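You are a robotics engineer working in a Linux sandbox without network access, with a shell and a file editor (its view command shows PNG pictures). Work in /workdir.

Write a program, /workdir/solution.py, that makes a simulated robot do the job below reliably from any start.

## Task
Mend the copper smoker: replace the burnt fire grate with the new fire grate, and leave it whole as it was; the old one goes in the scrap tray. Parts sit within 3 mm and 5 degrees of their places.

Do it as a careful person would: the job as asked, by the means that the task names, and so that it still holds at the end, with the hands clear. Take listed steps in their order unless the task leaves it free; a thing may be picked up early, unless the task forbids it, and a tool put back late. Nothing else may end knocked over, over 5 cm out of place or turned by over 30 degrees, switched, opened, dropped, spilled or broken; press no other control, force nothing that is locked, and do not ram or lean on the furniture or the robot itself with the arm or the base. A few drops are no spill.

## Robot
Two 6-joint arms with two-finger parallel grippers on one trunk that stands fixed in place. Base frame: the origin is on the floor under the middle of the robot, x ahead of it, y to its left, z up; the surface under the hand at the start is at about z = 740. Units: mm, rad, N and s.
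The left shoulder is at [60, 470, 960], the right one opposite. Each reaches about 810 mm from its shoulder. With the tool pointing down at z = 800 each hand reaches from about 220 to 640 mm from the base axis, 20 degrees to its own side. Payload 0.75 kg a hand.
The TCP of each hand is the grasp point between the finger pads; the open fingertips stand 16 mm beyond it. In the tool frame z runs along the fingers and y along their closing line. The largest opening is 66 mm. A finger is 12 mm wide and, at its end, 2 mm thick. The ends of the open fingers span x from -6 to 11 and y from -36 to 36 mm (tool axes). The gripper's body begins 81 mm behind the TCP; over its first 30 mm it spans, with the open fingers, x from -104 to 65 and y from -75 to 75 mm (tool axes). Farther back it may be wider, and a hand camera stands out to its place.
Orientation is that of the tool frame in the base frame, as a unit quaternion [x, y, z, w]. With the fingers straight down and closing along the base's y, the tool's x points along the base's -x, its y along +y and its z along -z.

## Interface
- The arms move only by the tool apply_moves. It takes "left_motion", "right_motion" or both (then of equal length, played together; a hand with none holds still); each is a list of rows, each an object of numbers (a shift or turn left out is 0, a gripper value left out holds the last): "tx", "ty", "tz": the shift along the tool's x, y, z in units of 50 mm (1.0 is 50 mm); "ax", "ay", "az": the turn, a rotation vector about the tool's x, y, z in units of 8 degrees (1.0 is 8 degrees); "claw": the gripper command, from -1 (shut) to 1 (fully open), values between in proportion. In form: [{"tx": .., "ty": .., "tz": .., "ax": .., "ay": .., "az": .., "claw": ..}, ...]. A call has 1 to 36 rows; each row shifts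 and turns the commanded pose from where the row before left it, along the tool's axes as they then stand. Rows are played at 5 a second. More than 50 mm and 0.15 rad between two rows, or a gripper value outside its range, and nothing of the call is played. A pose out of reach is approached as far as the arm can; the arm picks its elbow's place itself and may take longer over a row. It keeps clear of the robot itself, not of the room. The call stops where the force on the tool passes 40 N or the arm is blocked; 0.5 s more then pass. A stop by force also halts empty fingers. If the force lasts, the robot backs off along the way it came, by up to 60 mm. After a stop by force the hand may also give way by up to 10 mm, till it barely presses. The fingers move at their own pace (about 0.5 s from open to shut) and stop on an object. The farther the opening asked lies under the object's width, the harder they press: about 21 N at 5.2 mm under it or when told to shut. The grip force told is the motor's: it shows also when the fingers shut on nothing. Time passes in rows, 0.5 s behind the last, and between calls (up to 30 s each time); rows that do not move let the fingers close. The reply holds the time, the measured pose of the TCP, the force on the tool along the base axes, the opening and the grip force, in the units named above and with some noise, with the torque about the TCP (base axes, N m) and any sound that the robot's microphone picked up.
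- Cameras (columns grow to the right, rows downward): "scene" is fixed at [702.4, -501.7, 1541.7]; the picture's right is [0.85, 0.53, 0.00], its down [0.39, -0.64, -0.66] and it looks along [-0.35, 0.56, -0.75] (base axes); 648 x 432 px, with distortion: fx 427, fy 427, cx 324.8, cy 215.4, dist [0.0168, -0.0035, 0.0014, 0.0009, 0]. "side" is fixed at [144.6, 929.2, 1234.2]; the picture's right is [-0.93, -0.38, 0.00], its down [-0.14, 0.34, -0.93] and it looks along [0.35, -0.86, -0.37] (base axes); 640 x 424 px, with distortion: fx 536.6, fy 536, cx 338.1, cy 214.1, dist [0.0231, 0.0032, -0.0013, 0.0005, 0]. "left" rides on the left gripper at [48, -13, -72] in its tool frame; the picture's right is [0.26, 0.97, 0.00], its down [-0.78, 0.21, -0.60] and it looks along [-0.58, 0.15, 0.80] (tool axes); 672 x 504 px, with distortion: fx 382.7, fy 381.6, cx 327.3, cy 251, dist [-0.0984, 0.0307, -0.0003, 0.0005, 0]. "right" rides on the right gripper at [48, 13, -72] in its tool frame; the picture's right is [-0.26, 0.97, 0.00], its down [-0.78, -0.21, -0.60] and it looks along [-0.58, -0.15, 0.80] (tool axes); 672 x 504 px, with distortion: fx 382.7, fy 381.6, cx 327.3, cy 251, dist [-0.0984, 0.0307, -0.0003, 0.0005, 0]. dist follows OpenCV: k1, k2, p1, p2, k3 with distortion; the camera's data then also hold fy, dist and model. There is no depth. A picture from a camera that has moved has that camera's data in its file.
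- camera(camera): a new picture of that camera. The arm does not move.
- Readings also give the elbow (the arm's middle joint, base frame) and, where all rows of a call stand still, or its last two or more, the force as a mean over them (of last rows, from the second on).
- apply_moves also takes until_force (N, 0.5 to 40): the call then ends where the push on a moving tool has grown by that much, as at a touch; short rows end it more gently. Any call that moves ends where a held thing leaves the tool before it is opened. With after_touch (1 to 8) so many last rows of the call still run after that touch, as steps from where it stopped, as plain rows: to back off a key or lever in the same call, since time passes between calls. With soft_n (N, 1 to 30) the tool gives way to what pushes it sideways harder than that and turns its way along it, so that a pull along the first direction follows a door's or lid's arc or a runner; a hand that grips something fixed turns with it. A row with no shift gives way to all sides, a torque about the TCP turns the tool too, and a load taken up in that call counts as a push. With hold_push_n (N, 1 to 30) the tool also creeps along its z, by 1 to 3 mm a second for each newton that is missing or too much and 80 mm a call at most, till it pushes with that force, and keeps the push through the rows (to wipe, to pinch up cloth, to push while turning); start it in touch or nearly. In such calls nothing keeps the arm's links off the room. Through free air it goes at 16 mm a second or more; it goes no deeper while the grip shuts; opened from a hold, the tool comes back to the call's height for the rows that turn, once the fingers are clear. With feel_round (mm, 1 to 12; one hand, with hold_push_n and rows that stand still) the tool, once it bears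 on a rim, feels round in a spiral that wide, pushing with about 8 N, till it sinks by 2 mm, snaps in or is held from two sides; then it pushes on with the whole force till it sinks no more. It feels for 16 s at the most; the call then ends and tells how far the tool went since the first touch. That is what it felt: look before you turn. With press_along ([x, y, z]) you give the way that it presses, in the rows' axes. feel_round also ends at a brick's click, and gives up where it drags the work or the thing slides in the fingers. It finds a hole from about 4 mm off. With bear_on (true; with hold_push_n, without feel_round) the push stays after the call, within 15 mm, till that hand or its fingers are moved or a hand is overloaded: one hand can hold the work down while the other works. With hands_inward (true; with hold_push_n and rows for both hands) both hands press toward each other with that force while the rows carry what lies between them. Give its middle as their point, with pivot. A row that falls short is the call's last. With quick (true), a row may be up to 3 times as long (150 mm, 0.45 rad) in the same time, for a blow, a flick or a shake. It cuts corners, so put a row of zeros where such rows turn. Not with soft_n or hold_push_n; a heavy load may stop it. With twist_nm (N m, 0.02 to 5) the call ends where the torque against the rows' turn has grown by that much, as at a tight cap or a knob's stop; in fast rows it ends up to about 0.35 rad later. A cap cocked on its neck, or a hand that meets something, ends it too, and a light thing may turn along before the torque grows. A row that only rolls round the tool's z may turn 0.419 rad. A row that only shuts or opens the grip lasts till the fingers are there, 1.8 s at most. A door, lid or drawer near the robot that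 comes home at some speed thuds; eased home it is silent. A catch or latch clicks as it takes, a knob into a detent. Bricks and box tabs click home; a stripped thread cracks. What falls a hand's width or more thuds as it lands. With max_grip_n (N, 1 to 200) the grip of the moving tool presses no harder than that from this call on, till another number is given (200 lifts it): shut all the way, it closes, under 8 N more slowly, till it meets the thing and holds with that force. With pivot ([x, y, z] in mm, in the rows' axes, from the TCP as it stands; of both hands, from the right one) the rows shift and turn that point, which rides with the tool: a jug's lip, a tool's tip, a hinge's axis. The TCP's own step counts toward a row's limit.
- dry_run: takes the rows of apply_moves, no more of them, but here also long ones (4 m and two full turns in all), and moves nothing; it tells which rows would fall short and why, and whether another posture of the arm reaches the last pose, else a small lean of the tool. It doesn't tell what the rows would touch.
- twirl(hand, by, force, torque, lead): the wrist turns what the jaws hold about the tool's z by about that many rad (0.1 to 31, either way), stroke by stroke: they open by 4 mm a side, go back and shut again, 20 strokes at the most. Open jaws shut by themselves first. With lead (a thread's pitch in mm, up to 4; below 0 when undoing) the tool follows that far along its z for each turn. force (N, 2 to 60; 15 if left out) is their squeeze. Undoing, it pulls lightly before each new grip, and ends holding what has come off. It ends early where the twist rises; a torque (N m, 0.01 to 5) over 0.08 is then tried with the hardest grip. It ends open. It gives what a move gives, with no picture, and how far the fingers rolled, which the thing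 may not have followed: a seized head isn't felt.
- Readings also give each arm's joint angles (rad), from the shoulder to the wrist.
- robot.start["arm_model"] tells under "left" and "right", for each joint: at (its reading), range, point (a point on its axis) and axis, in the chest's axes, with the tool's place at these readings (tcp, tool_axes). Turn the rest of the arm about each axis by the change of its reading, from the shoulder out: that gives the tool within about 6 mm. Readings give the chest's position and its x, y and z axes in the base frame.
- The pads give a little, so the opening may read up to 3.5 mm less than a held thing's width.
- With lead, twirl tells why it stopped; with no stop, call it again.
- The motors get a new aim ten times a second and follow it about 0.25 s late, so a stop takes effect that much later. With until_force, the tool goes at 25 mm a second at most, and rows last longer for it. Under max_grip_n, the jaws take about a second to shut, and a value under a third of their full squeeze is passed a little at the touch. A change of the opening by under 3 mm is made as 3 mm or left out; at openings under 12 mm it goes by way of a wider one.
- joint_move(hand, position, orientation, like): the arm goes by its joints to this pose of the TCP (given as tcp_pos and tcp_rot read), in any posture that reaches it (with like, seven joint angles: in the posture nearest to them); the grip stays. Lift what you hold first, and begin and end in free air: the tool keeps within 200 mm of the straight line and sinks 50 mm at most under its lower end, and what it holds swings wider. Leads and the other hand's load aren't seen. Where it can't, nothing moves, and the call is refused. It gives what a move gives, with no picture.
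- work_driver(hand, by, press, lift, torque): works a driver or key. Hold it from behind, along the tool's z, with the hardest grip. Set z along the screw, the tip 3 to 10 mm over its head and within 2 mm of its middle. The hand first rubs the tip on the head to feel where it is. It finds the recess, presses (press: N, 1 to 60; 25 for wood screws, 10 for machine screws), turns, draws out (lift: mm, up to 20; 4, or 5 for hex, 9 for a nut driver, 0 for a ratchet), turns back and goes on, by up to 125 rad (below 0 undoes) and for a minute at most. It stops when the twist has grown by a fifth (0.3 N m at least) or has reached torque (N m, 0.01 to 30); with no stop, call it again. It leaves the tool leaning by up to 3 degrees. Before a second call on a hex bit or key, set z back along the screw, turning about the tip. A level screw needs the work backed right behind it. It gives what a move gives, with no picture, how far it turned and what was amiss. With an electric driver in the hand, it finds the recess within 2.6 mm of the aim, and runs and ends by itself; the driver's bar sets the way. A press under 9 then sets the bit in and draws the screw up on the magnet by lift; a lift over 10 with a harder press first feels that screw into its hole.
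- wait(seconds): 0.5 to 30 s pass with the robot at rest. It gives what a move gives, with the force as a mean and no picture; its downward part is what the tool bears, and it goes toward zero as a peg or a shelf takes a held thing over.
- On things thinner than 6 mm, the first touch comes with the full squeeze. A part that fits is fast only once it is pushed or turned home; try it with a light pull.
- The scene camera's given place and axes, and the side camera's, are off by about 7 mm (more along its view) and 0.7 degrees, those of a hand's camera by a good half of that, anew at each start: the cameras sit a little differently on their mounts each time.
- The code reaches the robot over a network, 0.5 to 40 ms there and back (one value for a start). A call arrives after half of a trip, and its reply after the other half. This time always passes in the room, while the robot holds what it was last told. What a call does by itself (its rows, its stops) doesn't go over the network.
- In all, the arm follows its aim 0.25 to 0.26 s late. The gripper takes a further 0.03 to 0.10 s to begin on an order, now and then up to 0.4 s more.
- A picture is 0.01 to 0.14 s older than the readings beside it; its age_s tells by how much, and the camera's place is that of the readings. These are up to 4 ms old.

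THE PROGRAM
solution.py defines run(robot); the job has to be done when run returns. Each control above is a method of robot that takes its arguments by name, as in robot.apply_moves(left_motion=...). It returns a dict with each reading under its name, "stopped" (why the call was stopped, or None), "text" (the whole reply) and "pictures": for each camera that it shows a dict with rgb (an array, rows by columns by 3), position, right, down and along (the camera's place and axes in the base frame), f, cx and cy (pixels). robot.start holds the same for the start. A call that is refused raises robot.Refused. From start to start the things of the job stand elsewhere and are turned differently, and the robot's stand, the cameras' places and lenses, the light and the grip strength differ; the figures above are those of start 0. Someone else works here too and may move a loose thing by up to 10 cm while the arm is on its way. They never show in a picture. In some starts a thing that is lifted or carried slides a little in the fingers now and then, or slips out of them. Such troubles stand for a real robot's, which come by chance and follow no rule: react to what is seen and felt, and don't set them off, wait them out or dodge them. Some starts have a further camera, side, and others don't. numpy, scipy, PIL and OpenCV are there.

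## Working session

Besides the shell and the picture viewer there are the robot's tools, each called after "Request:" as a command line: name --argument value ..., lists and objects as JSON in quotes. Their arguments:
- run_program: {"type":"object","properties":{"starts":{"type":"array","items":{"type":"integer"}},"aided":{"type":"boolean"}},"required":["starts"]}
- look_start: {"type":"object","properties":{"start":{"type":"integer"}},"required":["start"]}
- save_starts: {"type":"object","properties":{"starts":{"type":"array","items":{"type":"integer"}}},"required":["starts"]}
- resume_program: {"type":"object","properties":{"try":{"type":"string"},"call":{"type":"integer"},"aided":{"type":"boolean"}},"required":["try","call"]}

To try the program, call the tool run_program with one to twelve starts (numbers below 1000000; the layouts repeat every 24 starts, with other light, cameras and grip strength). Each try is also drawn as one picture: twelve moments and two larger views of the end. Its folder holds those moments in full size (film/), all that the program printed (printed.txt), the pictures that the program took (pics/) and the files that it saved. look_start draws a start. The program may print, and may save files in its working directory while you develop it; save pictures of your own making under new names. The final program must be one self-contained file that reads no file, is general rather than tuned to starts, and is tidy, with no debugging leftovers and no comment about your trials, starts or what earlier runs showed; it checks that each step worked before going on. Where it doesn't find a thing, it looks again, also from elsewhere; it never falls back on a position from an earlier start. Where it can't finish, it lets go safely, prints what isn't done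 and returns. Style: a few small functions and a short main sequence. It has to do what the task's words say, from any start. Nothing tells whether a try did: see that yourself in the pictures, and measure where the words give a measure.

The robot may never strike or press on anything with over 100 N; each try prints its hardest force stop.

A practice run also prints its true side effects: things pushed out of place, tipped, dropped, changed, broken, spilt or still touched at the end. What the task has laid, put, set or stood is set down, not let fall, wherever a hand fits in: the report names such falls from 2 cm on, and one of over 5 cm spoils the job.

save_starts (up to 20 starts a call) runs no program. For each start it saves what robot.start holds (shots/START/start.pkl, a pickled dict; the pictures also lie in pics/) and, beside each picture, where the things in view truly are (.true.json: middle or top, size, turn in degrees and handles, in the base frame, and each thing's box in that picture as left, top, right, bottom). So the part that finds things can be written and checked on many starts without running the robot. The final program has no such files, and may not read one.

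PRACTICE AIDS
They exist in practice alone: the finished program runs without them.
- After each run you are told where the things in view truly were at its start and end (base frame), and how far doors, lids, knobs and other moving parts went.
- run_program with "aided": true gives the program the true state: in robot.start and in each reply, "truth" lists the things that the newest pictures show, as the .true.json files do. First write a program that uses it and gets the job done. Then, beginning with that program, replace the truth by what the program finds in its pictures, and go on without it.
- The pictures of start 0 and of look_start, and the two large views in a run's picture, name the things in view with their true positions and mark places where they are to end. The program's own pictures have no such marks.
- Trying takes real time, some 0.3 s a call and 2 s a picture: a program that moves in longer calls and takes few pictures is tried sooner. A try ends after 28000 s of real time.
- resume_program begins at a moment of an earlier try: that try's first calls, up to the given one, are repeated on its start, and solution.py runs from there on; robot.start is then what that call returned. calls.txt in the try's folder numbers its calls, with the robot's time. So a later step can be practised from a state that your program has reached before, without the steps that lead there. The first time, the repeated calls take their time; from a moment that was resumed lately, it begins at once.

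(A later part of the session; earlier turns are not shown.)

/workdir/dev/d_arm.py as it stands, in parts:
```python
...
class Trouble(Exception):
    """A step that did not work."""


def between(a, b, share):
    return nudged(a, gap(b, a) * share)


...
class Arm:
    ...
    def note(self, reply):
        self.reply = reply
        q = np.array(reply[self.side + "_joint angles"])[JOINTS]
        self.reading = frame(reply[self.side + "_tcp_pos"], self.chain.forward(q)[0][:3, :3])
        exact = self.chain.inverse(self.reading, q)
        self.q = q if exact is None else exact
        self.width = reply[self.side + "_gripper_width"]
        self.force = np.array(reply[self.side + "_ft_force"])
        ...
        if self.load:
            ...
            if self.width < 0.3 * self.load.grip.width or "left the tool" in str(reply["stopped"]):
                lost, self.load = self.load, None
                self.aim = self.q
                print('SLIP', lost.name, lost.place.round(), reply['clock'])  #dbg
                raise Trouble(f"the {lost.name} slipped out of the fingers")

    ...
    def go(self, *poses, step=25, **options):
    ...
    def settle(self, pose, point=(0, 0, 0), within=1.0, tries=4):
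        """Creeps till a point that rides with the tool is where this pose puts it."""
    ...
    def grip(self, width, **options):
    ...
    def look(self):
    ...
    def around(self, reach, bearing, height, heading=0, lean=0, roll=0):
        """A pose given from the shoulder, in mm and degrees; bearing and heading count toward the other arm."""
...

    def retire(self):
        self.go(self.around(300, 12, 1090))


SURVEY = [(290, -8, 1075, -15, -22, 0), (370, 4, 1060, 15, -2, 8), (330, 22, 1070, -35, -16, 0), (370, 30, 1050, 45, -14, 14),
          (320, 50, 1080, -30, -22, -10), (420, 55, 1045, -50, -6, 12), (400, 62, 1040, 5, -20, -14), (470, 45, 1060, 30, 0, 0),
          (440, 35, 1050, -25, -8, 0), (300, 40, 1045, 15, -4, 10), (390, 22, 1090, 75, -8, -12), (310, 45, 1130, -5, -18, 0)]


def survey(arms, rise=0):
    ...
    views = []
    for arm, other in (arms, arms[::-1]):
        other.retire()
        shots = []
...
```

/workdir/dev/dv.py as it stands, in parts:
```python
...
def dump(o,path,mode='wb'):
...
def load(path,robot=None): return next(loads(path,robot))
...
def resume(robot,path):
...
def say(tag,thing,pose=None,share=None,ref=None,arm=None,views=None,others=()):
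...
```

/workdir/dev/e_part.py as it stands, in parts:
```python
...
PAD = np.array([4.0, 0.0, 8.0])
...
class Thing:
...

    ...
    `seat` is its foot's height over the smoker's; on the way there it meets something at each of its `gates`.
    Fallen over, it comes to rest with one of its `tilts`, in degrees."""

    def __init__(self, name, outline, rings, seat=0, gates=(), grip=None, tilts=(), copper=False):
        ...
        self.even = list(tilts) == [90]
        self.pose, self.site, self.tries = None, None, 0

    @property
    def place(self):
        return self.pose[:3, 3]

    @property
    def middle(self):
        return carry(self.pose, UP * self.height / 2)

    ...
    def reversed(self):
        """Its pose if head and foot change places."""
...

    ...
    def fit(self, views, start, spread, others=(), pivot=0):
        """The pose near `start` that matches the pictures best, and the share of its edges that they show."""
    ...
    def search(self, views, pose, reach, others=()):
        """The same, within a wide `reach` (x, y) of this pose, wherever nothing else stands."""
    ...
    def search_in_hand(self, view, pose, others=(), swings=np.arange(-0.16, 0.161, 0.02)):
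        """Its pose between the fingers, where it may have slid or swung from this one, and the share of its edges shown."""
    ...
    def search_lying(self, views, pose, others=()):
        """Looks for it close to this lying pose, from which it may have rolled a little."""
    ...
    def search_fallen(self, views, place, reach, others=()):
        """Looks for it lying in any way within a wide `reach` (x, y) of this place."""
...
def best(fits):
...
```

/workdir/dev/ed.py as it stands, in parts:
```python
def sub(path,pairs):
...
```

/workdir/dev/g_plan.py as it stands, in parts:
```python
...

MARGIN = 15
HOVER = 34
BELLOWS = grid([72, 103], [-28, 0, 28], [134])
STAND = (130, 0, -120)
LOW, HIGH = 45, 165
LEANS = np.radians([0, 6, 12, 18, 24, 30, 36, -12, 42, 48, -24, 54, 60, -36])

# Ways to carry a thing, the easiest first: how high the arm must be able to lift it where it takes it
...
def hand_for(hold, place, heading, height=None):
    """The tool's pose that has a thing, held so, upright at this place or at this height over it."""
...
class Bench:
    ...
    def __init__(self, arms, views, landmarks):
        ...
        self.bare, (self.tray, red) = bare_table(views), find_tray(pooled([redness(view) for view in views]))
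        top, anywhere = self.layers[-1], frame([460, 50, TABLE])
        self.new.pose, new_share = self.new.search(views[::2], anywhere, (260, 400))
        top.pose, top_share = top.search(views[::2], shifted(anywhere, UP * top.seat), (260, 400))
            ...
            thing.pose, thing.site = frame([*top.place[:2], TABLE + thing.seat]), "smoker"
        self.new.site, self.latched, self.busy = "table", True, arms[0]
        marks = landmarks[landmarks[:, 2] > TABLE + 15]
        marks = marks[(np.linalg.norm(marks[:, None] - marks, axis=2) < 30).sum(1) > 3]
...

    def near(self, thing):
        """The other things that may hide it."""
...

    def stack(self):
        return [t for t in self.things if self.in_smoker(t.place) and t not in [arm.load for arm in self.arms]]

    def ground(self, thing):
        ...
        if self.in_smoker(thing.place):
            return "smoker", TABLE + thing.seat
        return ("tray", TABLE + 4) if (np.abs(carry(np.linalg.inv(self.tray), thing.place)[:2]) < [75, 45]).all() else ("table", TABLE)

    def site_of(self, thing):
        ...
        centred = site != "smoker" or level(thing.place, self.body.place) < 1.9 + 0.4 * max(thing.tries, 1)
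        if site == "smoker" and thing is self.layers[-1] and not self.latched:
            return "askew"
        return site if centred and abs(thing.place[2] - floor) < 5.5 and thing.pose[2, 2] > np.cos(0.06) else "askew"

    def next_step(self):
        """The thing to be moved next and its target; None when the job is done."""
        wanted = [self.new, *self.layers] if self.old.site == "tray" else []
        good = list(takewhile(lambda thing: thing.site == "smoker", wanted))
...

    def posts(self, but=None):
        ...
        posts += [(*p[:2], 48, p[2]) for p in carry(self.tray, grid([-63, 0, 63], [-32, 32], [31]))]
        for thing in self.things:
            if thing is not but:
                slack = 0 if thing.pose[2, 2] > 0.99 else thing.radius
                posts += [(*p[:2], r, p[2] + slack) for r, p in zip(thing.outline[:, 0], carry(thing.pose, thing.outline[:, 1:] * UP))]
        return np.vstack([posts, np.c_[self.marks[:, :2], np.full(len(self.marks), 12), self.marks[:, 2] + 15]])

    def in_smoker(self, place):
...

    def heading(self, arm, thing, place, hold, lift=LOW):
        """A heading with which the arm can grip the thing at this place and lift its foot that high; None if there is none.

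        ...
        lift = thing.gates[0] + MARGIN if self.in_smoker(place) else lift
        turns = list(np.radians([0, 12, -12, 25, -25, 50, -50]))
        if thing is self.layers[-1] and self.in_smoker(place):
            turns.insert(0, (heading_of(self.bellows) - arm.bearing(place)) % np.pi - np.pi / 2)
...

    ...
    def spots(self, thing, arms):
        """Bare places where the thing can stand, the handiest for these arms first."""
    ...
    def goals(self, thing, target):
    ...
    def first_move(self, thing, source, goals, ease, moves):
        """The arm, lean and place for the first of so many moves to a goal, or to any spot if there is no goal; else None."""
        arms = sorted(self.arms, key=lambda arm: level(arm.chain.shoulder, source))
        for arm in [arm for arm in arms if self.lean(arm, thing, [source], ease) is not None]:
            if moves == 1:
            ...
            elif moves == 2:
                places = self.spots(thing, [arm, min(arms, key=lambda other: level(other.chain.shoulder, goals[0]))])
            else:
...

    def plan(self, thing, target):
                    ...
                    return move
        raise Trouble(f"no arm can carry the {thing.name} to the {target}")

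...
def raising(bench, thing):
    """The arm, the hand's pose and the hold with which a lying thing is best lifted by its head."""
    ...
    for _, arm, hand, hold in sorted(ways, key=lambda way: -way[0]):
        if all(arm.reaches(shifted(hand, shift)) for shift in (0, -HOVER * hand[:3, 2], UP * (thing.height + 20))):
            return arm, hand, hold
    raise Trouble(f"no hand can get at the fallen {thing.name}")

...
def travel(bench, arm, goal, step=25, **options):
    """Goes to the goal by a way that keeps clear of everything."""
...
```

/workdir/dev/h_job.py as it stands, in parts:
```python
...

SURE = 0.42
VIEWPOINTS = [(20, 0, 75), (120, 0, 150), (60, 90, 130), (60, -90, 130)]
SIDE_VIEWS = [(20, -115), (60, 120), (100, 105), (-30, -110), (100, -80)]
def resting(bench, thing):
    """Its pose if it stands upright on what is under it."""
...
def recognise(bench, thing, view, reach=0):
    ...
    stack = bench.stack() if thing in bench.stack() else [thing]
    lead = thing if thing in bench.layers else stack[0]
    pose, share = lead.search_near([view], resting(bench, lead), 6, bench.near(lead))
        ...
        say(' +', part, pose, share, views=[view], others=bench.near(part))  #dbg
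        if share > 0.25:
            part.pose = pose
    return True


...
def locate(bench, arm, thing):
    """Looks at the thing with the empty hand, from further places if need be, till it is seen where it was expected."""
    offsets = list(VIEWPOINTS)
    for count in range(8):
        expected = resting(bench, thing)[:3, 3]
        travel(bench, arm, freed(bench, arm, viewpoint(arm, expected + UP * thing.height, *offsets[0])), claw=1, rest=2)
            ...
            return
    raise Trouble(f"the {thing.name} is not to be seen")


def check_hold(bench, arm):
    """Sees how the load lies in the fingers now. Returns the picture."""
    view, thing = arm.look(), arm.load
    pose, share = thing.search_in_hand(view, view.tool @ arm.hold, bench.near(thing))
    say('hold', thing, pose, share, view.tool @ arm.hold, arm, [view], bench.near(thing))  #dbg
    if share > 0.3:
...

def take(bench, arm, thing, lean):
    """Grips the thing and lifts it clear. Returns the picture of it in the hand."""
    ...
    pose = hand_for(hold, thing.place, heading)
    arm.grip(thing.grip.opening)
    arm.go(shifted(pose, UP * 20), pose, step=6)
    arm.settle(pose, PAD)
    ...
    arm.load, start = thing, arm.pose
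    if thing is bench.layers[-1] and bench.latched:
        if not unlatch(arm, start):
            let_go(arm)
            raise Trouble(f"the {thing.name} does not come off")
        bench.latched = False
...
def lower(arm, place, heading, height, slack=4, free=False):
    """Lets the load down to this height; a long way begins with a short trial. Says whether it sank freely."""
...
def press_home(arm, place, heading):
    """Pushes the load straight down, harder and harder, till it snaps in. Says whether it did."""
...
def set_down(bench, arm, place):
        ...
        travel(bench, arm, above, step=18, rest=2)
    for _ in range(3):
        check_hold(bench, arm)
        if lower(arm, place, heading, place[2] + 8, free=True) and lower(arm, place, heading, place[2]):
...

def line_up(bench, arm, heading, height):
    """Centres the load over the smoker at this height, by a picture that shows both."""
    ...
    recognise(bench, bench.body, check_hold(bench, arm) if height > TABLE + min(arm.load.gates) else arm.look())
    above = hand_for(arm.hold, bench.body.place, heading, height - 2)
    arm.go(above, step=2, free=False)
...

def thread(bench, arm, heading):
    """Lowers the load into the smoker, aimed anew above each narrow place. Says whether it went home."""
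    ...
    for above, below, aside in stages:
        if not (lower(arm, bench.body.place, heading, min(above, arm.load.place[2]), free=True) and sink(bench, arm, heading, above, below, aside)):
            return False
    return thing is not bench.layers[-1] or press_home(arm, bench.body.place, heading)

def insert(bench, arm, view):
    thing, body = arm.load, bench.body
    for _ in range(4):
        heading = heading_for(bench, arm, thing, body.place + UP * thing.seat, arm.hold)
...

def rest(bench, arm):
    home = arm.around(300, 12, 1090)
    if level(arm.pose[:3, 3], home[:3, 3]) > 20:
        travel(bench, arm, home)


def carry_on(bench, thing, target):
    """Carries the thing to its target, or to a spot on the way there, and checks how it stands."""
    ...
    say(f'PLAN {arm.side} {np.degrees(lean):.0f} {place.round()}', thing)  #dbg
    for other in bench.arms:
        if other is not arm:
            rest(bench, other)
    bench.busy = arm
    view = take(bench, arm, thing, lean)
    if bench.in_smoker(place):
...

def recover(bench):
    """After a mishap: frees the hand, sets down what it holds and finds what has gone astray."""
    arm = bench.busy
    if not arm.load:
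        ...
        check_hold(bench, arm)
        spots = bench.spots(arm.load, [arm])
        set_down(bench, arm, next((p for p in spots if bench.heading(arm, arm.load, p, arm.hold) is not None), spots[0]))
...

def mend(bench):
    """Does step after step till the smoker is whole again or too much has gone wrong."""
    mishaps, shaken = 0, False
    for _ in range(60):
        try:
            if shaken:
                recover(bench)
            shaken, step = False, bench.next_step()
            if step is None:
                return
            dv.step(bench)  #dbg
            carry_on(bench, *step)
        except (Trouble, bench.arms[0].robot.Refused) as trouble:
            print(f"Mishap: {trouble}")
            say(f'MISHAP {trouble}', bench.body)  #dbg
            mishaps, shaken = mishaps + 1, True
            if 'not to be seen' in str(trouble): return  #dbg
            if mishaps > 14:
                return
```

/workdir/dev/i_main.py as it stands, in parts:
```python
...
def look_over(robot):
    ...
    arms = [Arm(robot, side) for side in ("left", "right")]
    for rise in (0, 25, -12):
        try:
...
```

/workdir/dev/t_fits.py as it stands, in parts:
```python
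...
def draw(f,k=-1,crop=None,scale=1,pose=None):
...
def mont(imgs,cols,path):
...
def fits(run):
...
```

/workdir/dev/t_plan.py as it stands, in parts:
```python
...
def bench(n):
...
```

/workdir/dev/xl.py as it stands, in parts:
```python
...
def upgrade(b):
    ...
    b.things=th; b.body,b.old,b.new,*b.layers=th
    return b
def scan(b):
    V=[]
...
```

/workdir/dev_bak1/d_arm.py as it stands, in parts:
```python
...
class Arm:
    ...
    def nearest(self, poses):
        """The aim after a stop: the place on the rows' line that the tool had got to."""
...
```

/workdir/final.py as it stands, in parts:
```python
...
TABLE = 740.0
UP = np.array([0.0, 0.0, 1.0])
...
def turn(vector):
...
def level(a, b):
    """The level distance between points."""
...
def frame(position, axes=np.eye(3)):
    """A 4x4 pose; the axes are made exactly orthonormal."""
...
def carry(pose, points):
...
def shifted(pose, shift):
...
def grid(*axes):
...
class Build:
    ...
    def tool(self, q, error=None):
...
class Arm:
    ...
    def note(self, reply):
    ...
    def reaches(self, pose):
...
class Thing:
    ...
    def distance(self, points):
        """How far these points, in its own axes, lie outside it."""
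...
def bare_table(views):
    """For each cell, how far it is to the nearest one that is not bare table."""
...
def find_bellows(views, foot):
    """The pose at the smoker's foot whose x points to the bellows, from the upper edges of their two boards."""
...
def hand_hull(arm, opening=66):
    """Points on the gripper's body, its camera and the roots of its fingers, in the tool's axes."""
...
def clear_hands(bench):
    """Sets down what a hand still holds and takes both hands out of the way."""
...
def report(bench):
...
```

```bash
cd /workdir && cat > /tmp/e.py <<'E'
from ed import sub
sub('/workdir/dev/d_arm.py',[
('''    """A step that did not work."""
''','''    """A step that did not work."""


class Impasse(Trouble):
    """A step that there seems to be no way to do."""
'''),
('''                lost, self.load = self.load, None
                self.aim = self.q
''','''                lost, self.load, self.aim = self.load, None, self.q
'''),
('''    def retire(self):
        self.go(self.around(300, 12, 1090))

''','''    @property
    def home(self):
        return self.around(300, 12, 1090)

'''),
('other.retire()','other.go(other.home)'),
('''(310, 45, 1130, -5, -18, 0)]
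''','''(310, 45, 1130, -5, -18, 0)]
RISES = (0, 25, -12)
'''),
])
sub('/workdir/dev/e_part.py',[
('self.pose, self.site, self.tries = None, None, 0','self.pose, self.site, self.perch, self.tries = None, None, 0, 0'),
('''    Fallen over, it comes to rest with one of its `tilts`, in degrees."""''',
'''    Fallen over, it comes to rest with one of its `tilts`, in degrees.
    `site` says how it was last seen to stand, and `perch` at what height if it is caught on something in the smoker."""'''),
])
sub('/workdir/dev/g_plan.py',[
('''        return [t for t in self.things if self.in_smoker(t.place) and t not in [arm.load for arm in self.arms]]''',
'''        loads = [arm.load for arm in self.arms]
        return [t for t in self.things if self.in_smoker(t.place) and t.site not in ("lost", "lying") and t not in loads]'''),
('''            return "smoker", TABLE + thing.seat
        return ("tray", TABLE + 4) if (np.abs(carry(np.linalg.inv(self.tray), thing.place)[:2]) < [75, 45]).all() else ("table", TABLE)
''','''            return "smoker", TABLE + (thing.perch or thing.seat)
        return ("tray", TABLE + 4) if self.in_tray(thing.place) else ("table", TABLE)
'''),
('''        if site == "smoker" and thing is self.layers[-1] and not self.latched:
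''','''        if site == "smoker" and (thing.perch or thing is self.layers[-1] and not self.latched):
'''),
('''    def heading(self, arm''','''    def in_tray(self, place):
        return (np.abs(carry(np.linalg.inv(self.tray), place)[:2]) < [75, 45]).all()

    def heading(self, arm'''),
('''        turns = list(np.radians([0, 12, -12, 25, -25, 50, -50]))
''','''        turns = list(TURNS if arm.load else TURNS[:7])
'''),
('LOW, HIGH = 45, 165\n','LOW, HIGH = 45, 165\nTURNS = np.radians([0, 12, -12, 25, -25, 50, -50, 75, -75, 100, -100, 125, -125, 150, -150])\n'),
('''        wanted = [self.new, *self.layers] if''','''        for thing in self.things:
            if thing.site == "lying":
                return thing, "upright"
        wanted = [self.new, *self.layers] if'''),
('''        top, anywhere = self.layers[-1], frame([460, 50, TABLE])
''','''        top, anywhere = self.layers[-1], frame(MIDDLE)
'''),
('''        self.new.site, self.latched, self.busy = "table", True, arms[0]
''','''        self.new.site, self.latched, self.busy, self.misses, self.searches = "table", True, arms[0], 0, 0
'''),
('''    def near(self, thing):''','''    @property
    def aim(self):
        """Where a load is steered: to the smoker's middle, or round about it once the load has sat on an edge."""
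        way = AIMS[self.misses % len(AIMS)]
        return self.body.place + turn(UP * way * np.pi / 3) @ [1.6 * bool(way), 0, 0]

    def near(self, thing):'''),
('MARGIN = 15\n','MIDDLE = np.array([460, 50, TABLE])\nAIMS = [0, 0, 1, 3, 5, 0, 2, 4, 6]\nMARGIN = 15\n'),
('raise Trouble(f"no arm can carry','raise Impasse(f"no arm can carry'),
('raise Trouble(f"no hand can get at','raise Impasse(f"no hand can get at'),
])
sub('/workdir/dev/h_job.py',[
('SURE = 0.42\n','FAINT, SURE, CERTAIN = 0.25, 0.42, 0.55\n'),
('lead = thing if thing in bench.layers else stack[0]','lead = thing if thing in bench.layers or thing.perch else stack[0]'),
('''        if share > 0.25:
            part.pose = pose
    return True
''','''        if share > FAINT:
            part.pose = pose
        elif part is thing:
            return False
    return True


def rest(bench, arm):
    if level(arm.pose[:3, 3], arm.home[:3, 3]) > 20:
        travel(bench, arm, arm.home)


def call_on(bench, arm):
    """Takes the other arm out of this one's way."""
    for other in bench.arms:
        if other is not arm:
            rest(bench, other)
    bench.busy = arm
'''),
('''def rest(bench, arm):
    home = arm.around(300, 12, 1090)
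    if level(arm.pose[:3, 3], home[:3, 3]) > 20:
        travel(bench, arm, home)


''',''),
('''    for count in range(8):
        expected''','''    for count in range(7):
        expected'''),
('''    raise Trouble(f"the {thing.name} is not to be seen")


def check_hold(bench, arm):
    """Sees how the load lies in the fingers now. Returns the picture."""
    view, thing = arm.look(), arm.load
    pose, share = thing.search_in_hand(view, view.tool @ arm.hold, bench.near(thing))
''','''    thing.site = "lost"
    raise Trouble(f"the {thing.name} is not where it was")


def hunt(bench, thing, views):
    """Finds a thing that has gone astray: in or on the smoker, standing on the table, or fallen over."""
    last, others = np.r_[thing.place[:2], TABLE], [t for t in bench.things if t is not thing and t.site != "lost"]
    thing.pose, thing.perch = bench.body.pose, 0
    finds = [thing.search(views, shifted(thing.pose, UP * height), (20, 20), others) for height in (thing.seat, *thing.gates)]
    thing.pose = frame(0)
    for (place, reach), fallen in product(((last, (200, 200)), (MIDDLE, (280, 680))), range(1 + bool(thing.tilts))):
        if best(finds)[1] < CERTAIN:
            finds.append(thing.search_fallen(views, place, reach, others) if fallen else thing.search(views, frame(place), reach, others))
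    pose, share = best(finds)
    for f in finds: say('hunt', thing, *f)  #dbg
    thing.pose = pose if share > SURE else frame(last)
    if share <= SURE:
        raise Impasse(f"the {thing.name} is nowhere to be seen")
    if pose[2, 2] > 0.5:
        thing.site, thing.perch = None, (pose[2, 3] - TABLE) * (pose[2, 3] > TABLE + thing.seat + 6)
    else:
        thing.site = "tray" if thing is bench.old and bench.in_tray(thing.middle) else "lying"
        if thing.even and level(thing.reversed[:3, 3], last) < level(thing.place, last):
            thing.pose = thing.reversed


def take_stock(bench):
    """Looks over the whole table again and finds whatever is not where it was."""
    views, rise = [], RISES[bench.searches % len(RISES)]
    bench.searches += 1
    for arm in bench.arms:
        call_on(bench, arm)
        rest(bench, arm)
        for place in SURVEY:
            arm.go(shifted(arm.around(*place), UP * rise), step=30, claw=1, rest=2)
            views.append(arm.look())
    dv.dump((views, bench), f'stock{bench.searches}.pkl')  #dbg
    bench.bellows, bench.bare = find_bellows(views, bench.body.place), np.maximum(bench.bare, bare_table(views))
    for thing in bench.things:
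        if thing.site in ("table", "lying") and thing.fit(views, thing.pose, [3, 3, 3, 0.01, 0.01], bench.near(thing))[1] < SURE:
            thing.site = "lost"
    for thing in bench.things:
        if thing.site == "lost":
            hunt(bench, thing, views)
            say(f'FOUND {thing.site}', thing, arm=arm)  #dbg


def check_hold(bench, arm, **options):
    """Sees how the load lies in the fingers now. Returns the picture."""
    view, thing = arm.look(), arm.load
    pose, share = thing.search_in_hand(view, view.tool @ arm.hold, bench.near(thing), **options)
'''),
('''def take(bench, arm, thing, lean):''','''def close_on(arm, thing, *way):
    """Goes through these poses with open fingers and grips the thing."""
    arm.grip(thing.grip.opening)
    arm.go(*way, step=6)
    arm.settle(way[-1], PAD)
    arm.hold, arm.heard, thing.site = np.linalg.inv(arm.pose) @ thing.pose, "", None
    arm.grip(0, max_grip_n=thing.grip.squeeze)
    say('grip', thing, arm.pose @ arm.hold, arm.width, thing.pose, arm)  #dbg
    if abs(arm.width - thing.grip.width) > 3 or arm.width < 0.3 * thing.grip.width:
        raise Trouble(f"the fingers missed the {thing.name}")
    arm.load, thing.perch = thing, 0


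def take(bench, arm, thing, lean):'''),
(('''    arm.grip(thing.grip.opening)
    arm.go(shifted(pose, UP * 20), pose, step=6)''','''    if thing is bench.layers[-1] and bench.latched:'''),
'''    thing.pose = thing.pose @ frame(0, turn(UP * heading))
    close_on(arm, thing, shifted(pose, UP * 20), pose)
    start = arm.pose
'''),
('raise Trouble(f"the {thing.name} does not come off")','raise Impasse(f"the {thing.name} does not come off")'),
('''def line_up(bench''','''def park(bench, arm):
    """Sets the load down on the handiest spot that the hand can reach with it."""
    for place in bench.spots(arm.load, [arm]):
        if bench.heading(arm, arm.load, place, arm.hold) is not None:
            return set_down(bench, arm, place)
    raise Impasse(f"there is no place for the {arm.load.name}")


def stand_up(bench, thing):
    """Lifts a fallen thing by its head, with a grip so light that it swings upright, and stands it on the table."""
    arm, hand, hold = raising(bench, thing)
    say(f'RAISE {arm.side} {hand[:3, 3].round()} {hand[:3, 2].round(2)}', thing)  #dbg
    call_on(bench, arm)
    travel(bench, arm, hand @ frame(-UP * HOVER), step=15, rest=2)
    thing.pose, share = thing.search_lying([view := arm.look()], hand @ hold, bench.near(thing))
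    say('lying', thing, thing.pose, share, hand @ hold, views=[view], others=bench.near(thing))  #dbg
    if share < SURE:
        thing.site = "lost"
        raise Trouble(f"the {thing.name} no longer lies under the hand")
    close_on(arm, thing, thing.pose @ np.linalg.inv(hold))
    arm.grip(0, max_grip_n=2)
    arm.go(shifted(arm.pose, UP * (thing.height + 20)), step=6, free=False, rest=5)
    arm.grip(0, max_grip_n=thing.grip.squeeze)
    check_hold(bench, arm, swings=np.arctan2(thing.pose[2, 0], thing.pose[2, 2]) * np.linspace(0, 1.15, 50))
    park(bench, arm)
    locate(bench, arm, thing)
    say(f'TRUTH {thing.site}', thing, arm=arm)  #dbg


def line_up(bench'''),
('above = hand_for(arm.hold, bench.body.place, heading, height - 2)','above = hand_for(arm.hold, bench.aim, heading, height - 2)'),
(('''    for _ in range(3):
        line_up(bench, arm, heading, above)''','''def thread('''),
'''    for count in range(5):
        line_up(bench, arm, heading, above)
        if not lower(arm, bench.aim, heading, below, 3.2):
            bench.misses += 1
        elif count >= 2 or level(arm.load.place, bench.aim) < aside:
            return True
    return False


'''),
('(lower(arm, bench.body.place, heading, min(above','(lower(arm, bench.aim, heading, min(above'),
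('press_home(arm, bench.body.place, heading)','press_home(arm, bench.aim, heading)'),
('''    thing, body = arm.load, bench.body
    for _ in range(4):''','''    thing, body, bench.misses = arm.load, bench.body, 0
    for _ in range(4):'''),
('''    for other in bench.arms:
        if other is not arm:
            rest(bench, other)
    bench.busy = arm
    view = take''','''    call_on(bench, arm)
    view = take'''),
(('def recover(bench):','''    arm = bench.busy'''),'''def recover(bench, stuck):
    """After a mishap: frees the hand, sets down what it holds and finds what has gone astray."""
'''),
(('''        spots = bench.spots(arm.load, [arm])''','''def mend('''),'''        park(bench, arm)
    if stuck or any(thing.site == "lost" for thing in bench.things):
        take_stock(bench)
    for thing in bench.things:
        if thing.site is None:
            thing.pose = resting(bench, thing)
            arm = bench.busy if level(bench.busy.chain.shoulder, thing.place) < 680 else bench.nearest(thing.place)[0]
            call_on(bench, arm)
            locate(bench, arm, thing)
            say(f'FOUND {thing.site}', thing, arm=arm)  #dbg


'''),
])
s=open('/workdir/dev/h_job.py').read()
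s=s[:s.index('def mend(')]+'''def mend(bench):
    """Does step after step till the smoker is whole again or too much has gone wrong."""
    patience, mishap = 100, None
    while patience > 0:
        try:
            if mishap:
                recover(bench, isinstance(mishap, Impasse))
            mishap, step = None, bench.next_step()
            if step is None:
                return
            dv.step(bench)  #dbg
            stand_up(bench, step[0]) if step[1] == "upright" else carry_on(bench, *step)
        except (Trouble, bench.busy.robot.Refused) as trouble:
            print(f"Mishap: {trouble}")
            say(f'MISHAP {trouble}', bench.body)  #dbg
            mishap = trouble
        patience -= 20 if isinstance(mishap, Impasse) else 3 if mishap else 1
'''
open('/workdir/dev/h_job.py','w').write(s)
sub('/workdir/dev/g_plan.py',[
('''        arms = sorted(self.arms, key=lambda arm: level(arm.chain.shoulder, source))
        for arm in [arm for arm in arms if''','''        for arm in [arm for arm in self.nearest(source) if'''),
('min(arms, key=lambda other: level(other.chain.shoulder, goals[0]))','self.nearest(goals[0])[0]'),
('''    def stack(self):''','''    def nearest(self, place):
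        """The arms, the one nearer to this place first."""
        return sorted(self.arms, key=lambda arm: level(arm.chain.shoulder, place))

    def stack(self):'''),
])
sub('/workdir/dev/i_main.py',[('for rise in (0, 25, -12):','for rise in RISES:')])
E
cat dev/ed.py; ./py /tmp/e.py && ./py -c "import i_main" && sed -n '/^def take(/,/^def lower/p;/^def sink/,/^def thread/p;/^def recover/,/^def mend/p' dev/h_job.py
```

```text
def sub(path,pairs):
    s=open(path).read()
    for a,b in pairs:
        if isinstance(a,tuple):
            i=s.index(a[0]); j=s.index(a[1],i) if a[1] else len(s); s=s[:i]+b+s[j:]
        else:
            assert a in s,(path,a); s=s.replace(a,b)
    open(path,'w').write(s)
def take(bench, arm, thing, lean):
    """Grips the thing and lifts it clear. Returns the picture of it in the hand."""
    planned, hold = thing.place, grasp(arm, thing, lean)
    locate(bench, arm, thing)
    if level(thing.place, planned) > 20:
        raise Trouble(f"the {thing.name} has been moved")
    heading = heading_for(bench, arm, thing, thing.place, hold)
    travel(bench, arm, shifted(hand_for(hold, thing.place, heading), UP * HOVER), step=15, rest=2)
    if not recognise(bench, thing, arm.look()):
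        raise Trouble(f"the {thing.name} is no longer under the hand")
    pose = hand_for(hold, thing.place, heading)
    thing.pose = thing.pose @ frame(0, turn(UP * heading))
    close_on(arm, thing, shifted(pose, UP * 20), pose)
    start = arm.pose
    if thing is bench.layers[-1] and bench.latched:
        if not unlatch(arm, start):
            let_go(arm)
            raise Impasse(f"the {thing.name} does not come off")
        bench.latched = False
    draw_out(bench, arm, start)
    return check_hold(bench, arm)


def lower(arm, place, heading, height, slack=4, free=False):
def sink(bench, arm, heading, above, below, aside):
    """Lowers the load from one height to the other, again and again till it ends centred. Says whether it got down."""
    for count in range(5):
        line_up(bench, arm, heading, above)
        if not lower(arm, bench.aim, heading, below, 3.2):
            bench.misses += 1
        elif count >= 2 or level(arm.load.place, bench.aim) < aside:
            return True
    return False


def thread(bench, arm, heading):
def recover(bench, stuck):
    """After a mishap: frees the hand, sets down what it holds and finds what has gone astray."""
    arm = bench.busy
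    if not arm.load:
        arm.grip(min(arm.width + 12, 66))
    if arm.load or room_for(bench, arm, arm.pose) < 5:
        draw_out(bench, arm, arm.pose)
    arm.anchor()
    if arm.load:
        check_hold(bench, arm)
        park(bench, arm)
    if stuck or any(thing.site == "lost" for thing in bench.things):
        take_stock(bench)
    for thing in bench.things:
        if thing.site is None:
            thing.pose = resting(bench, thing)
            arm = bench.busy if level(bench.busy.chain.shoulder, thing.place) < 680 else bench.nearest(thing.place)[0]
            call_on(bench, arm)
            locate(bench, arm, thing)
            say(f'FOUND {thing.site}', thing, arm=arm)  #dbg


def mend(bench):
```

```bash
cd /workdir && ./py - <<'E'
from ed import sub
sub('/workdir/dev/h_job.py',[('''    call_on(bench, arm)
    travel(bench, arm, hand @ frame''','''    call_on(bench, arm)
    arm.grip(thing.grip.opening)
    travel(bench, arm, hand @ frame''')])
sub('/workdir/dev/xl.py',[('''    return b
def scan''','''    b.misses=getattr(b,'misses',0); b.searches=getattr(b,'searches',0)
    return b
def go_on(robot,path,first=True,steps=None):
    import traceback,h_job
    robot,(b,_)=resume(robot,path); upgrade(b)
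    for a in b.arms: a.note(robot.start)
    try:
        if first: recover(b,False)
        if steps:
            for _ in range(steps):
                step=b.next_step(); dv.step(b); stand_up(b,step[0]) if step[1]=='upright' else carry_on(b,*step)
        else: mend(b); clear_hands(b); report(b)
    except Exception: print(traceback.format_exc()[-700:])
def scan''')])
E
cat > solution.py <<'E'
import sys; sys.path.insert(0,'/workdir/dev')
from xl import *
def run(robot): go_on(robot,'/workdir/runs/040_start57/ck215.pkl',steps=1)
E
```

```text
(no output)
```

Request:
resume_program --try "040_start57" --call 215 --aided true

```text
start 57: the program ran to its end; ended at 488 s after 16 calls; force stops 0; side effects: none; picture: runs/044_start57/film.png
truly, at the start (base frame, mm): copper smoker middle [477.0, 92.0, 807.0], turned -28.0 degrees; new fire grate middle [420.0, -101.0, 810.0], turned 51.0 degrees; smoker funnel top middle [447.0, 108.0, 905.0], turned -28.0 degrees; scrap tray top [459.0, -267.0, 744.0], turned -100.0 degrees; smoker leaflet middle [695.0, 280.0, 873.0], turned -89.0 degrees; scrap tray middle [459.0, -267.0, 757.0], turned -100.0 degrees
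truly, at the end (base frame, mm): copper smoker middle [476.0, 94.0, 808.0], turned -28.0 degrees; new fire grate middle [420.0, -101.0, 810.0], turned 51.0 degrees; steel fire liner middle [432.0, 642.0, 778.0], turned -91.0 degrees; fuel cartridge middle [377.0, 504.0, 805.0], turned 21.0 degrees; spark screen middle [358.0, 383.0, 754.0], turned -1.0 degrees; smoker funnel top middle [300.0, 262.0, 797.0], turned 48.0 degrees; burnt fire grate middle [447.0, 109.0, 814.0], turned -28.0 degrees; scrap tray top [459.0, -267.0, 744.0], turned -100.0 degrees; scrap tray middle [459.0, -267.0, 757.0], turned -100.0 degrees; label feeder middle [431.0, 980.0, 777.0], turned -90.0 degrees
Traceback (most recent call last):
  File "/workdir/dev/xl.py", line 16, in go_on
    if first: recover(b,False)
              ~~~~~~~^^^^^^^^^
  File "/workdir/dev/h_job.py", line 397, in recover
    locate(bench, arm, thing)
    ~~~~~~^^^^^^^^^^^^^^^^^^^
  File "/workdir/dev/h_job.py", line 95, in locate
    raise Trouble(f"the {thing.name} is not where it was")
d_arm.Trouble: the liner is not where it was
```

```bash
cd /workdir && ./py - <<'E'
from ed import sub
sub('/workdir/dev/xl.py',[('''        if first: recover(b,False)
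''','''        if first:
            for t in b.things:
                if t.site is None: t.site='lost'
            recover(b,False)
''')])
E
cat runs/044_start57/log.txt | cut -c1-110
```

```text
rec lin @338.5 640.7 737.4 d(-5.5 -4.0 -2.6) t(-0.0 0.0) 0.14
WIDE lin @263.8 655.2 737.6 d(-80.2 10.5 -2.4) t(-0.0 0.0) 0.25
rec lin @338.1 647.5 740.0 d(-5.8 2.8 -0.0) t(0.0 -0.0) 0.07
WIDE lin @437.0 557.8 737.6 d(93.0 -86.9 -2.4) t(0.0 0.0) 0.24
rec lin @338.2 648.1 739.2 d(-5.8 3.5 -0.8) t(0.0 -0.0) 0.22
WIDE lin @267.8 635.5 738.0 d(-76.2 -9.2 -2.0) t(-0.0 -0.0) 0.30
rec lin @341.4 648.5 740.0 d(-2.6 3.9 -0.0) t(-0.0 -0.0) 0.24
WIDE lin @266.1 579.8 738.0 d(-77.9 -64.9 -2.0) t(0.0 -0.0) 0.24
rec lin @338.5 640.4 735.5 d(-5.5 -4.3 -4.5) t(-0.0 0.0) 0.13
WIDE lin @404.7 566.5 740.0 d(60.7 -78.1 0.0) t(-0.0 -0.0) 0.28
rec lin @342.7 647.4 735.8 d(-1.3 2.7 -4.2) t(-0.0 -0.0) 0.06
WIDE lin @145.5 583.2 738.1 d(-198.5 -61.5 -1.9) t(-0.0 -0.0) 0.23
rec lin @338.6 646.6 742.5 d(-5.4 1.9 2.5) t(-0.0 0.0) 0.19
WIDE lin @304.5 634.3 742.6 d(-39.5 -10.3 2.6) t(0.0 -0.0) 0.22
```

Request:
resume_program --try "040_start57" --call 215 --aided true

```text
start 57: the program ran to its end; ended at 617 s after 57 calls; force stops 0; side effects: cs liner is still touched; picture: runs/045_start57/film.png
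truly, at the start (base frame, mm): copper smoker middle [477.0, 92.0, 807.0], turned -28.0 degrees; new fire grate middle [420.0, -101.0, 810.0], turned 51.0 degrees; smoker funnel top middle [447.0, 108.0, 905.0], turned -28.0 degrees; scrap tray top [459.0, -267.0, 744.0], turned -100.0 degrees; smoker leaflet middle [695.0, 280.0, 873.0], turned -89.0 degrees; scrap tray middle [459.0, -267.0, 757.0], turned -100.0 degrees
truly, at the end (base frame, mm): copper smoker middle [476.0, 94.0, 808.0], turned -28.0 degrees; new fire grate middle [420.0, -101.0, 810.0], turned 51.0 degrees; steel fire liner middle [427.0, 659.0, 778.0], turned -66.0 degrees; fuel cartridge middle [377.0, 504.0, 805.0], turned 21.0 degrees; spark screen middle [358.0, 383.0, 754.0], turned -1.0 degrees; smoker funnel top middle [300.0, 262.0, 797.0], turned 48.0 degrees; burnt fire grate middle [447.0, 109.0, 814.0], turned -28.0 degrees; scrap tray top [459.0, -267.0, 744.0], turned -100.0 degrees; label feeder middle [431.0, 980.0, 777.0], turned -90.0 degrees; scrap tray middle [459.0, -267.0, 757.0], turned -100.0 degrees
Traceback (most recent call last):
  File "/workdir/dev/xl.py", line 22, in go_on
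    step=b.next_step(); dv.step(b); stand_up(b,step[0]) if step[1]=='upright' else carry_on(b,*step)
                                    ~~~~~~~~^^^^^^^^^^^
  File "/workdir/dev/h_job.py", line 305, in stand_up
    raise Trouble(f"the {thing.name} no longer lies under the hand")
d_arm.Trouble: the liner no longer lies under the hand
```

```bash
cd /workdir && cat runs/045_start57/log.txt | cut -c1-150; ls runs/045_start57 runs/045_start57/pics | head -60 | tr '\n' ' '; tail -8 runs/045_start57/calls.txt | cut -c1-200; cat dev/t_fits.py
```

```text
hunt lin @443.2 113.3 759.5 d(443.2 113.3 759.5) t(-0.0 0.0) 0.18
hunt lin @433.4 121.9 880.8 d(433.4 121.9 880.8) t(-0.1 0.1) 0.14
hunt lin @445.7 105.1 859.6 d(445.7 105.1 859.6) t(0.1 0.0) 0.21
hunt lin @335.9 660.2 739.3 d(335.9 660.2 739.3) t(-0.0 0.0) 0.17
hunt lin @378.5 641.1 778.2 d(378.5 641.1 778.2) t(57.3 -1.3) 0.80
FOUND lying lin F(-6.5 -7.4 -7.2) n266  true 432.0 642.0 725.0 t90 body 446.4 109.7 740.0 t0 me 378.5 641.1 778.2
CK 266 smo
RAISE left [377. 678. 781.] [ 0.75 -0.02 -0.66] lin
lying lin @492.2 666.4 779.0 d(1.7 27.7 0.2) t(-55.8 -13.1) 0.16
runs/045_start57: FITS.pkl calls.txt ck266.pkl film film.png log.txt pics printed.txt solution.py stock1.pkl  runs/045_start57/pics: 256_left.json 256_left.png 258_left.json 258_left.png 260_left.json 260_left.png 262_left.json 262_left.png 265_left.json 265_left.png 267_left.json 267_left.png 269_left.json 269_left.png 271_left.json 271_left.png 273_left.json 273_left.png 275_left.json 275_left.png 277_left.json 277_left.png 280_left.json 280_left.png 283_right.json 283_right.png 285_right.json 285_right.png 287_right.json 287_right.png 289_right.json 289_right.png 291_right.json 291_right.png 293_right.json 293_right.png 296_right.json 296_right.png 298_right.json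 298_right.png 300_right.json 300_right.png 302_right.json 302_right.png 304_right.json 304_right.png 306_right.json 265 560.9 s apply_moves
266 560.9 s camera
267 594.4 s apply_moves
268 597.3 s apply_moves
269 605.7 s apply_moves
270 613.4 s apply_moves
271 616.5 s apply_moves
272 616.5 s camera
import sys; sys.path.insert(0,'/workdir/dev')
from h_job import *
from dv import *
def draw(f,k=-1,crop=None,scale=1,pose=None):
    tag,thing,p,share,views,others,line=f
    p=p if pose is None else pose
    v=views[k]; img=v.rgb.copy()
    pts,tan=thing.edges(p,v.eye,others,4)
    px=v.pixels(carry(p,pts)) if len(pts) else np.zeros((0,2))
    if crop:
        c=v.pixels(carry(p,[[0,0,thing.height*0.7]]))[0]; x0=int(np.clip(c[0]-crop/2,0,img.shape[1]-crop)); y0=int(np.clip(c[1]-crop/2,0,max(img.shape[0]-crop,0)))
        img=img[y0:y0+crop,x0:x0+crop]
    else: x0=y0=0
    img=cv2.resize(img,None,fx=scale,fy=scale,interpolation=cv2.INTER_CUBIC)
    fr=sample(v.free,px) if len(px) else []
    for (x,y),q in zip(px,fr):
        if abs(x)<5000 and abs(y)<5000: cv2.circle(img,(int(round((x-x0+.5)*scale-.5)),int(round((y-y0+.5)*scale-.5))),1,(0,255,0) if q>.9 else (255,0,0),-1)
    cv2.putText(img,f'{line} {tag} {thing.name[:5]} {share:.2f}',(4,16),0,0.55,(255,255,0),2)
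    return img
def mont(imgs,cols,path):
    h=max(i.shape[0] for i in imgs); w=max(i.shape[1] for i in imgs)
    out=np.zeros((h*(-(-len(imgs)//cols)),w*cols,3),np.uint8)
    for n,i in enumerate(imgs): out[n//cols*h:n//cols*h+i.shape[0],n%cols*w:n%cols*w+i.shape[1]]=i
    cv2.imwrite(path,out[...,::-1])
def fits(run):
    for f in loads(f'/workdir/runs/{run}/FITS.pkl'):
        if isinstance(f,list): yield from f
        else: yield f
def draw2(f,thing,p,k=-1,crop=260,scale=2.5):
    tag,th,_,share,views,others,line=f
    v=views[k]; img=v.rgb.copy()
    pts,tan=thing.edges(p,v.eye,others,3)
    found,ac,w=v.edges(carry(p,pts),tan@p[:3,:3].T,2,thing.copper); px=v.pixels(carry(p,pts)); m=((found-px)*ac).sum(1)
    c=px[sample(v.free,px)>.9].mean(0); x0=int(np.clip(c[0]-crop/2,0,img.shape[1]-crop)); y0=int(np.clip(c[1]-crop/2,0,max(img.shape[0]-crop,0)))
    img=np.uint8(255*(img[y0:y0+crop,x0:x0+crop]/255)**0.7)
    img=cv2.resize(img,None,fx=scale,fy=scale,interpolation=cv2.INTER_CUBIC)
    for (x,y),q,ww,mm in zip(px,sample(v.free,px),w,m):
        if q>.9: cv2.circle(img,(int(round((x-x0+.5)*scale-.5)),int(round((y-y0+.5)*scale-.5))),1,(0,255,0) if ww>.5 and abs(mm)<1 else (255,0,255) if ww>.5 else (255,255,0),-1)
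    cv2.putText(img,f'{line} {tag} {thing.name[:5]}',(4,16),0,0.55,(255,255,0),2)
    return img
```

View /workdir/runs/045_start57/film.png

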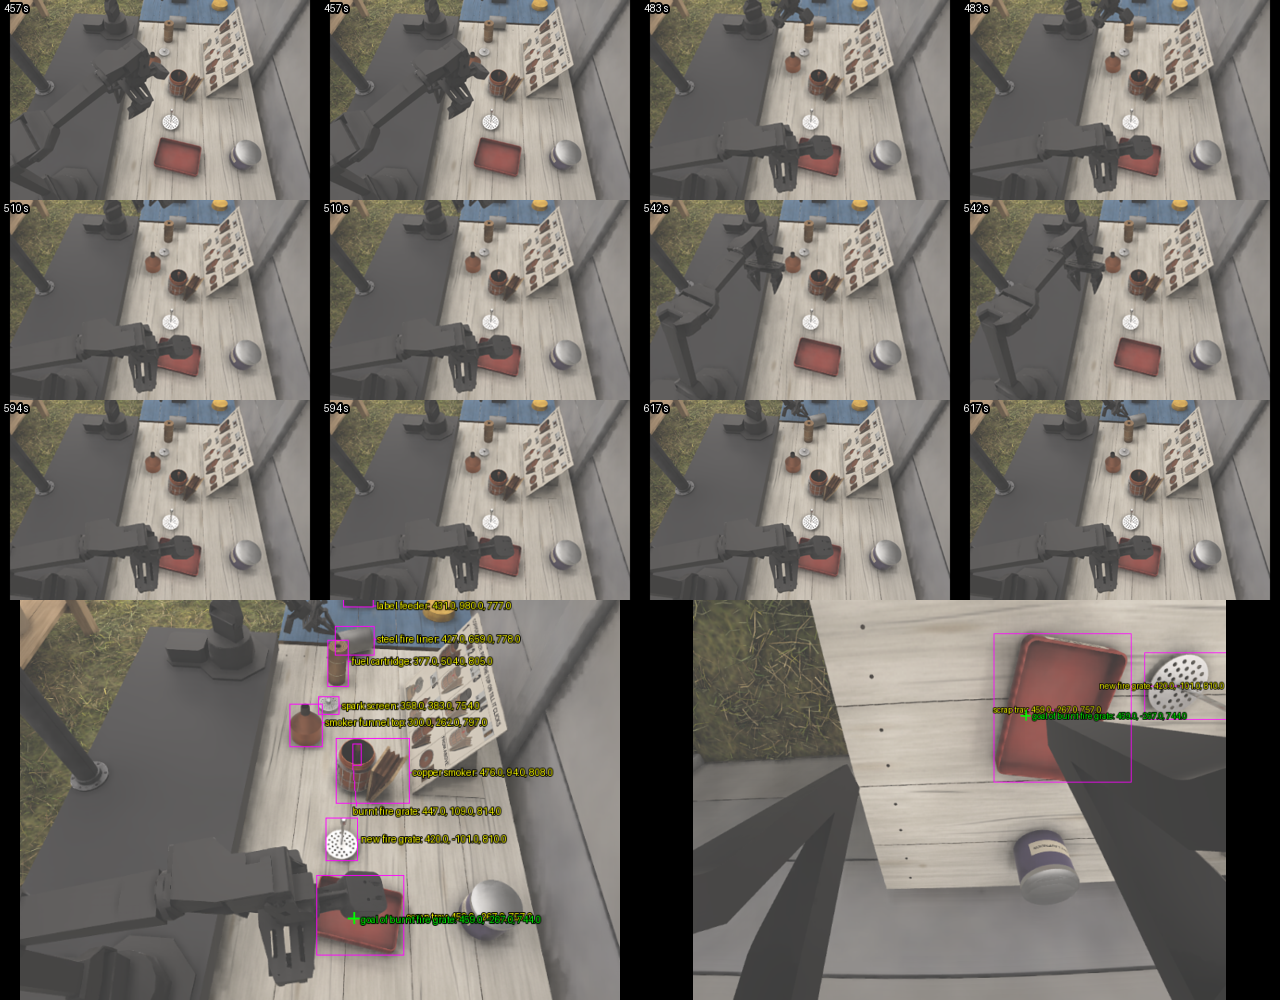

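```bash
cd /workdir && cat > /tmp/a.py <<'E'
from t_fits import *
F=list(fits('045_start57')); mont([draw(F[-1])],1,'/workdir/v/a.png')
n,tr,(b,_)=load('/workdir/runs/045_start57/ck266.pkl')
th=b.layers[0]; arm,hand,hold=raising(b,th); print(th.pose.round(2)); print(hand.round(2))
goal=hand@frame(-UP*HOVER)
paths=[]
arm.follow=lambda p,**k:paths.append(p)
travel(b,arm,goal,step=15)
for q in paths[0][-12:]:
    p=arm.build.tool(q); H=np.vstack([hand_hull(arm,20),grid([-1,9],[-12,12],[16])]); d=th.distance(carry(np.linalg.inv(th.pose)@p,H))
    print(p[:3,3].round(),p[:3,2].round(2),d.min().round(1),H[d.argmin()])
E
./py /tmp/a.py
```

```text
[[  0.01   0.02   1.   378.51]
 [ -0.     1.    -0.02 641.12]
 [ -1.     0.     0.01 778.23]
 [  0.     0.     0.     1.  ]]
[[  0.66  -0.02   0.75 376.68]
 [ -0.01  -1.    -0.02 677.67]
 [  0.75  -0.    -0.66 780.55]
 [  0.     0.     0.     1.  ]]
[395. 642. 840.] [ 0.78 -0.19 -0.59] 12.7 [-1. 12. 16.]
[391. 646. 836.] [ 0.78 -0.17 -0.6 ] 8.6 [-1. 12. 16.]
[388. 650. 833.] [ 0.78 -0.16 -0.6 ] 4.7 [-1. 12. 16.]
[384. 654. 829.] [ 0.78 -0.14 -0.61] 1.2 [-1. 12. 16.]
[380. 657. 826.] [ 0.78 -0.12 -0.62] -0.6 [-1. 12. 16.]
[376. 661. 822.] [ 0.78 -0.11 -0.62] -2.1 [-1. 12. 16.]
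[372. 664. 819.] [ 0.77 -0.09 -0.63] -4.3 [-1. 12. 16.]
[368. 667. 816.] [ 0.77 -0.07 -0.63] -0.6 [ 9. 12. 16.]
[364. 670. 813.] [ 0.77 -0.06 -0.64] -1.1 [ 9. 12. 16.]
[360. 673. 809.] [ 0.76 -0.05 -0.65] 3.0 [ 9. 12. 16.]
[356. 676. 806.] [ 0.76 -0.03 -0.65] 6.6 [ 9. 12. 16.]
[351. 678. 803.] [ 0.75 -0.02 -0.66] 10.5 [ 9. 12. 16.]
```

View /workdir/v/a.png

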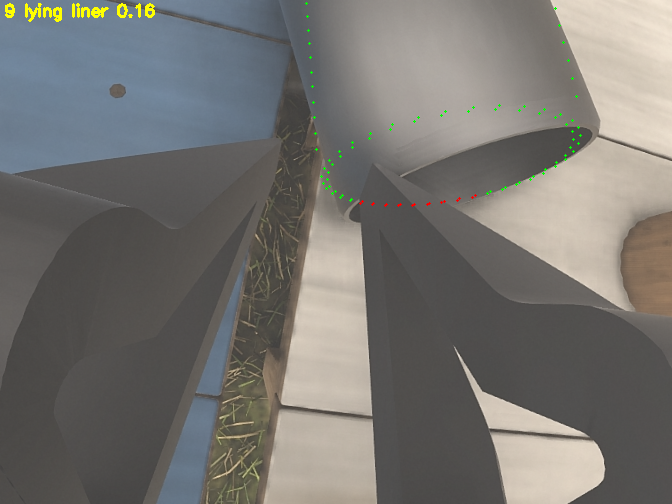

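```bash
cd /workdir && ./py - <<'E'
from ed import sub
sub('/workdir/dev/h_job.py',[(('''    travel(bench, arm, hand @ frame(-UP * HOVER), step=15''','''    close_on(arm, thing, thing.pose @'''),
'''    thing.pose = hand @ hold
    for move, up in ((partial(travel, bench, arm), STAND_OFF), (arm.go, 0)):
        move(shifted(thing.pose @ np.linalg.inv(hold) @ frame(-UP * HOVER), UP * up), step=12, rest=2)
        view = arm.look()
        pose, share = thing.search_lying([view], thing.pose, bench.near(thing))
        say('lying', thing, pose, share, views=[view], others=bench.near(thing))  #dbg
        if share < SURE:
            thing.site = "lost"
            raise Trouble(f"the {thing.name} no longer lies under the hand")
        thing.pose = pose
''')])
sub('/workdir/dev/g_plan.py',[('HOVER = 34\n','HOVER, STAND_OFF = 34, 90\n'),
('''        if all(arm.reaches(shifted(hand, shift)) for shift in (0, -HOVER * hand[:3, 2], UP * (thing.height + 20))):''',
'''        back = -HOVER * hand[:3, 2]
        if all(arm.reaches(shifted(hand, shift)) for shift in (0, back, back + UP * STAND_OFF, UP * (thing.height + 20))):''')])
E
./py /tmp/a.py 2>&1 | head -8 | tail -4
cat > solution.py <<'E'
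import sys; sys.path.insert(0,'/workdir/dev')
from xl import *
def run(robot): go_on(robot,'/workdir/runs/045_start57/ck266.pkl',first=False,steps=1)
E
```

```text
[[  0.66  -0.02   0.75 376.68]
 [ -0.01  -1.    -0.02 677.67]
 [  0.75  -0.    -0.66 780.55]
 [  0.     0.     0.     1.  ]]
```

Request:
resume_program --try "045_start57" --call 266 --aided true

```text
start 57: the program ran to its end; ended at 631 s after 28 calls; force stops 0; side effects: none; picture: runs/046_start57/film.png
truly, at the start (base frame, mm): copper smoker middle [477.0, 92.0, 807.0], turned -28.0 degrees; new fire grate middle [420.0, -101.0, 810.0], turned 51.0 degrees; smoker funnel top middle [447.0, 108.0, 905.0], turned -28.0 degrees; scrap tray top [459.0, -267.0, 744.0], turned -100.0 degrees; smoker leaflet middle [695.0, 280.0, 873.0], turned -89.0 degrees; scrap tray middle [459.0, -267.0, 757.0], turned -100.0 degrees
truly, at the end (base frame, mm):
```

```bash
cd /workdir && cat runs/046_start57/log.txt | cut -c1-150; cat runs/046_start57/printed.txt; cat > /tmp/f.py <<'E'
from t_fits import *
import sys
F=list(fits(sys.argv[1])); ks=eval(sys.argv[2]); mont([draw(F[k],scale=0.62) for k in ks if k<len(F)],3,'/workdir/v/a.png')
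E
./py /tmp/f.py 046_start57 "range(6)"
```

```text
CK 266 smo
RAISE left [377. 678. 781.] [ 0.75 -0.02 -0.66] lin
lying lin @491.4 639.5 779.6 d(0.9 0.9 0.8) t(-57.3 1.5) 0.82
lying lin @490.5 641.3 781.4 d(-0.9 1.8 1.7) t(-57.3 0.3) 0.52
grip lin @490.4 642.7 782.2 d(-0.1 1.4 0.8) t(-57.3 0.1) 2.50 F(4.6 5.4 -2.1) n279 
hold lin @488.3 639.1 910.9 d(0.1 -0.8 -0.0) t(-57.3 0.6) 0.10 F(1.1 1.8 -8.3) n283 
hold lin @483.6 581.9 783.0 d(-0.3 3.9 -0.9) t(0.3 -2.2) 0.51 F(1.5 -0.5 1.7) n286 
low lin @484.2 579.3 772.8 d(0.2 -0.7 0.1) t(-0.1 -0.0) 2.50 F(2.7 -0.9 2.6) n287 
low lin @483.2 580.1 747.3 d(-0.8 0.1 -0.7) t(0.1 -0.1) 2.50 F(3.1 -0.9 3.3) n288 
low lin @484.1 580.2 741.4 d(0.1 0.2 1.4) t(-0.2 0.1) 2.50 F(2.0 -1.7 4.3) n289 
rec lin @482.7 580.8 742.3 d(-1.4 0.6 0.9) t(-0.1 -0.0) 0.80
TRUTH table lin F(-10.4 -4.3 -0.9) n294  true 481.0 584.0 740.0 t180 body 446.4 109.7 740.0 t0 me 482.7 580.8 742.3
```

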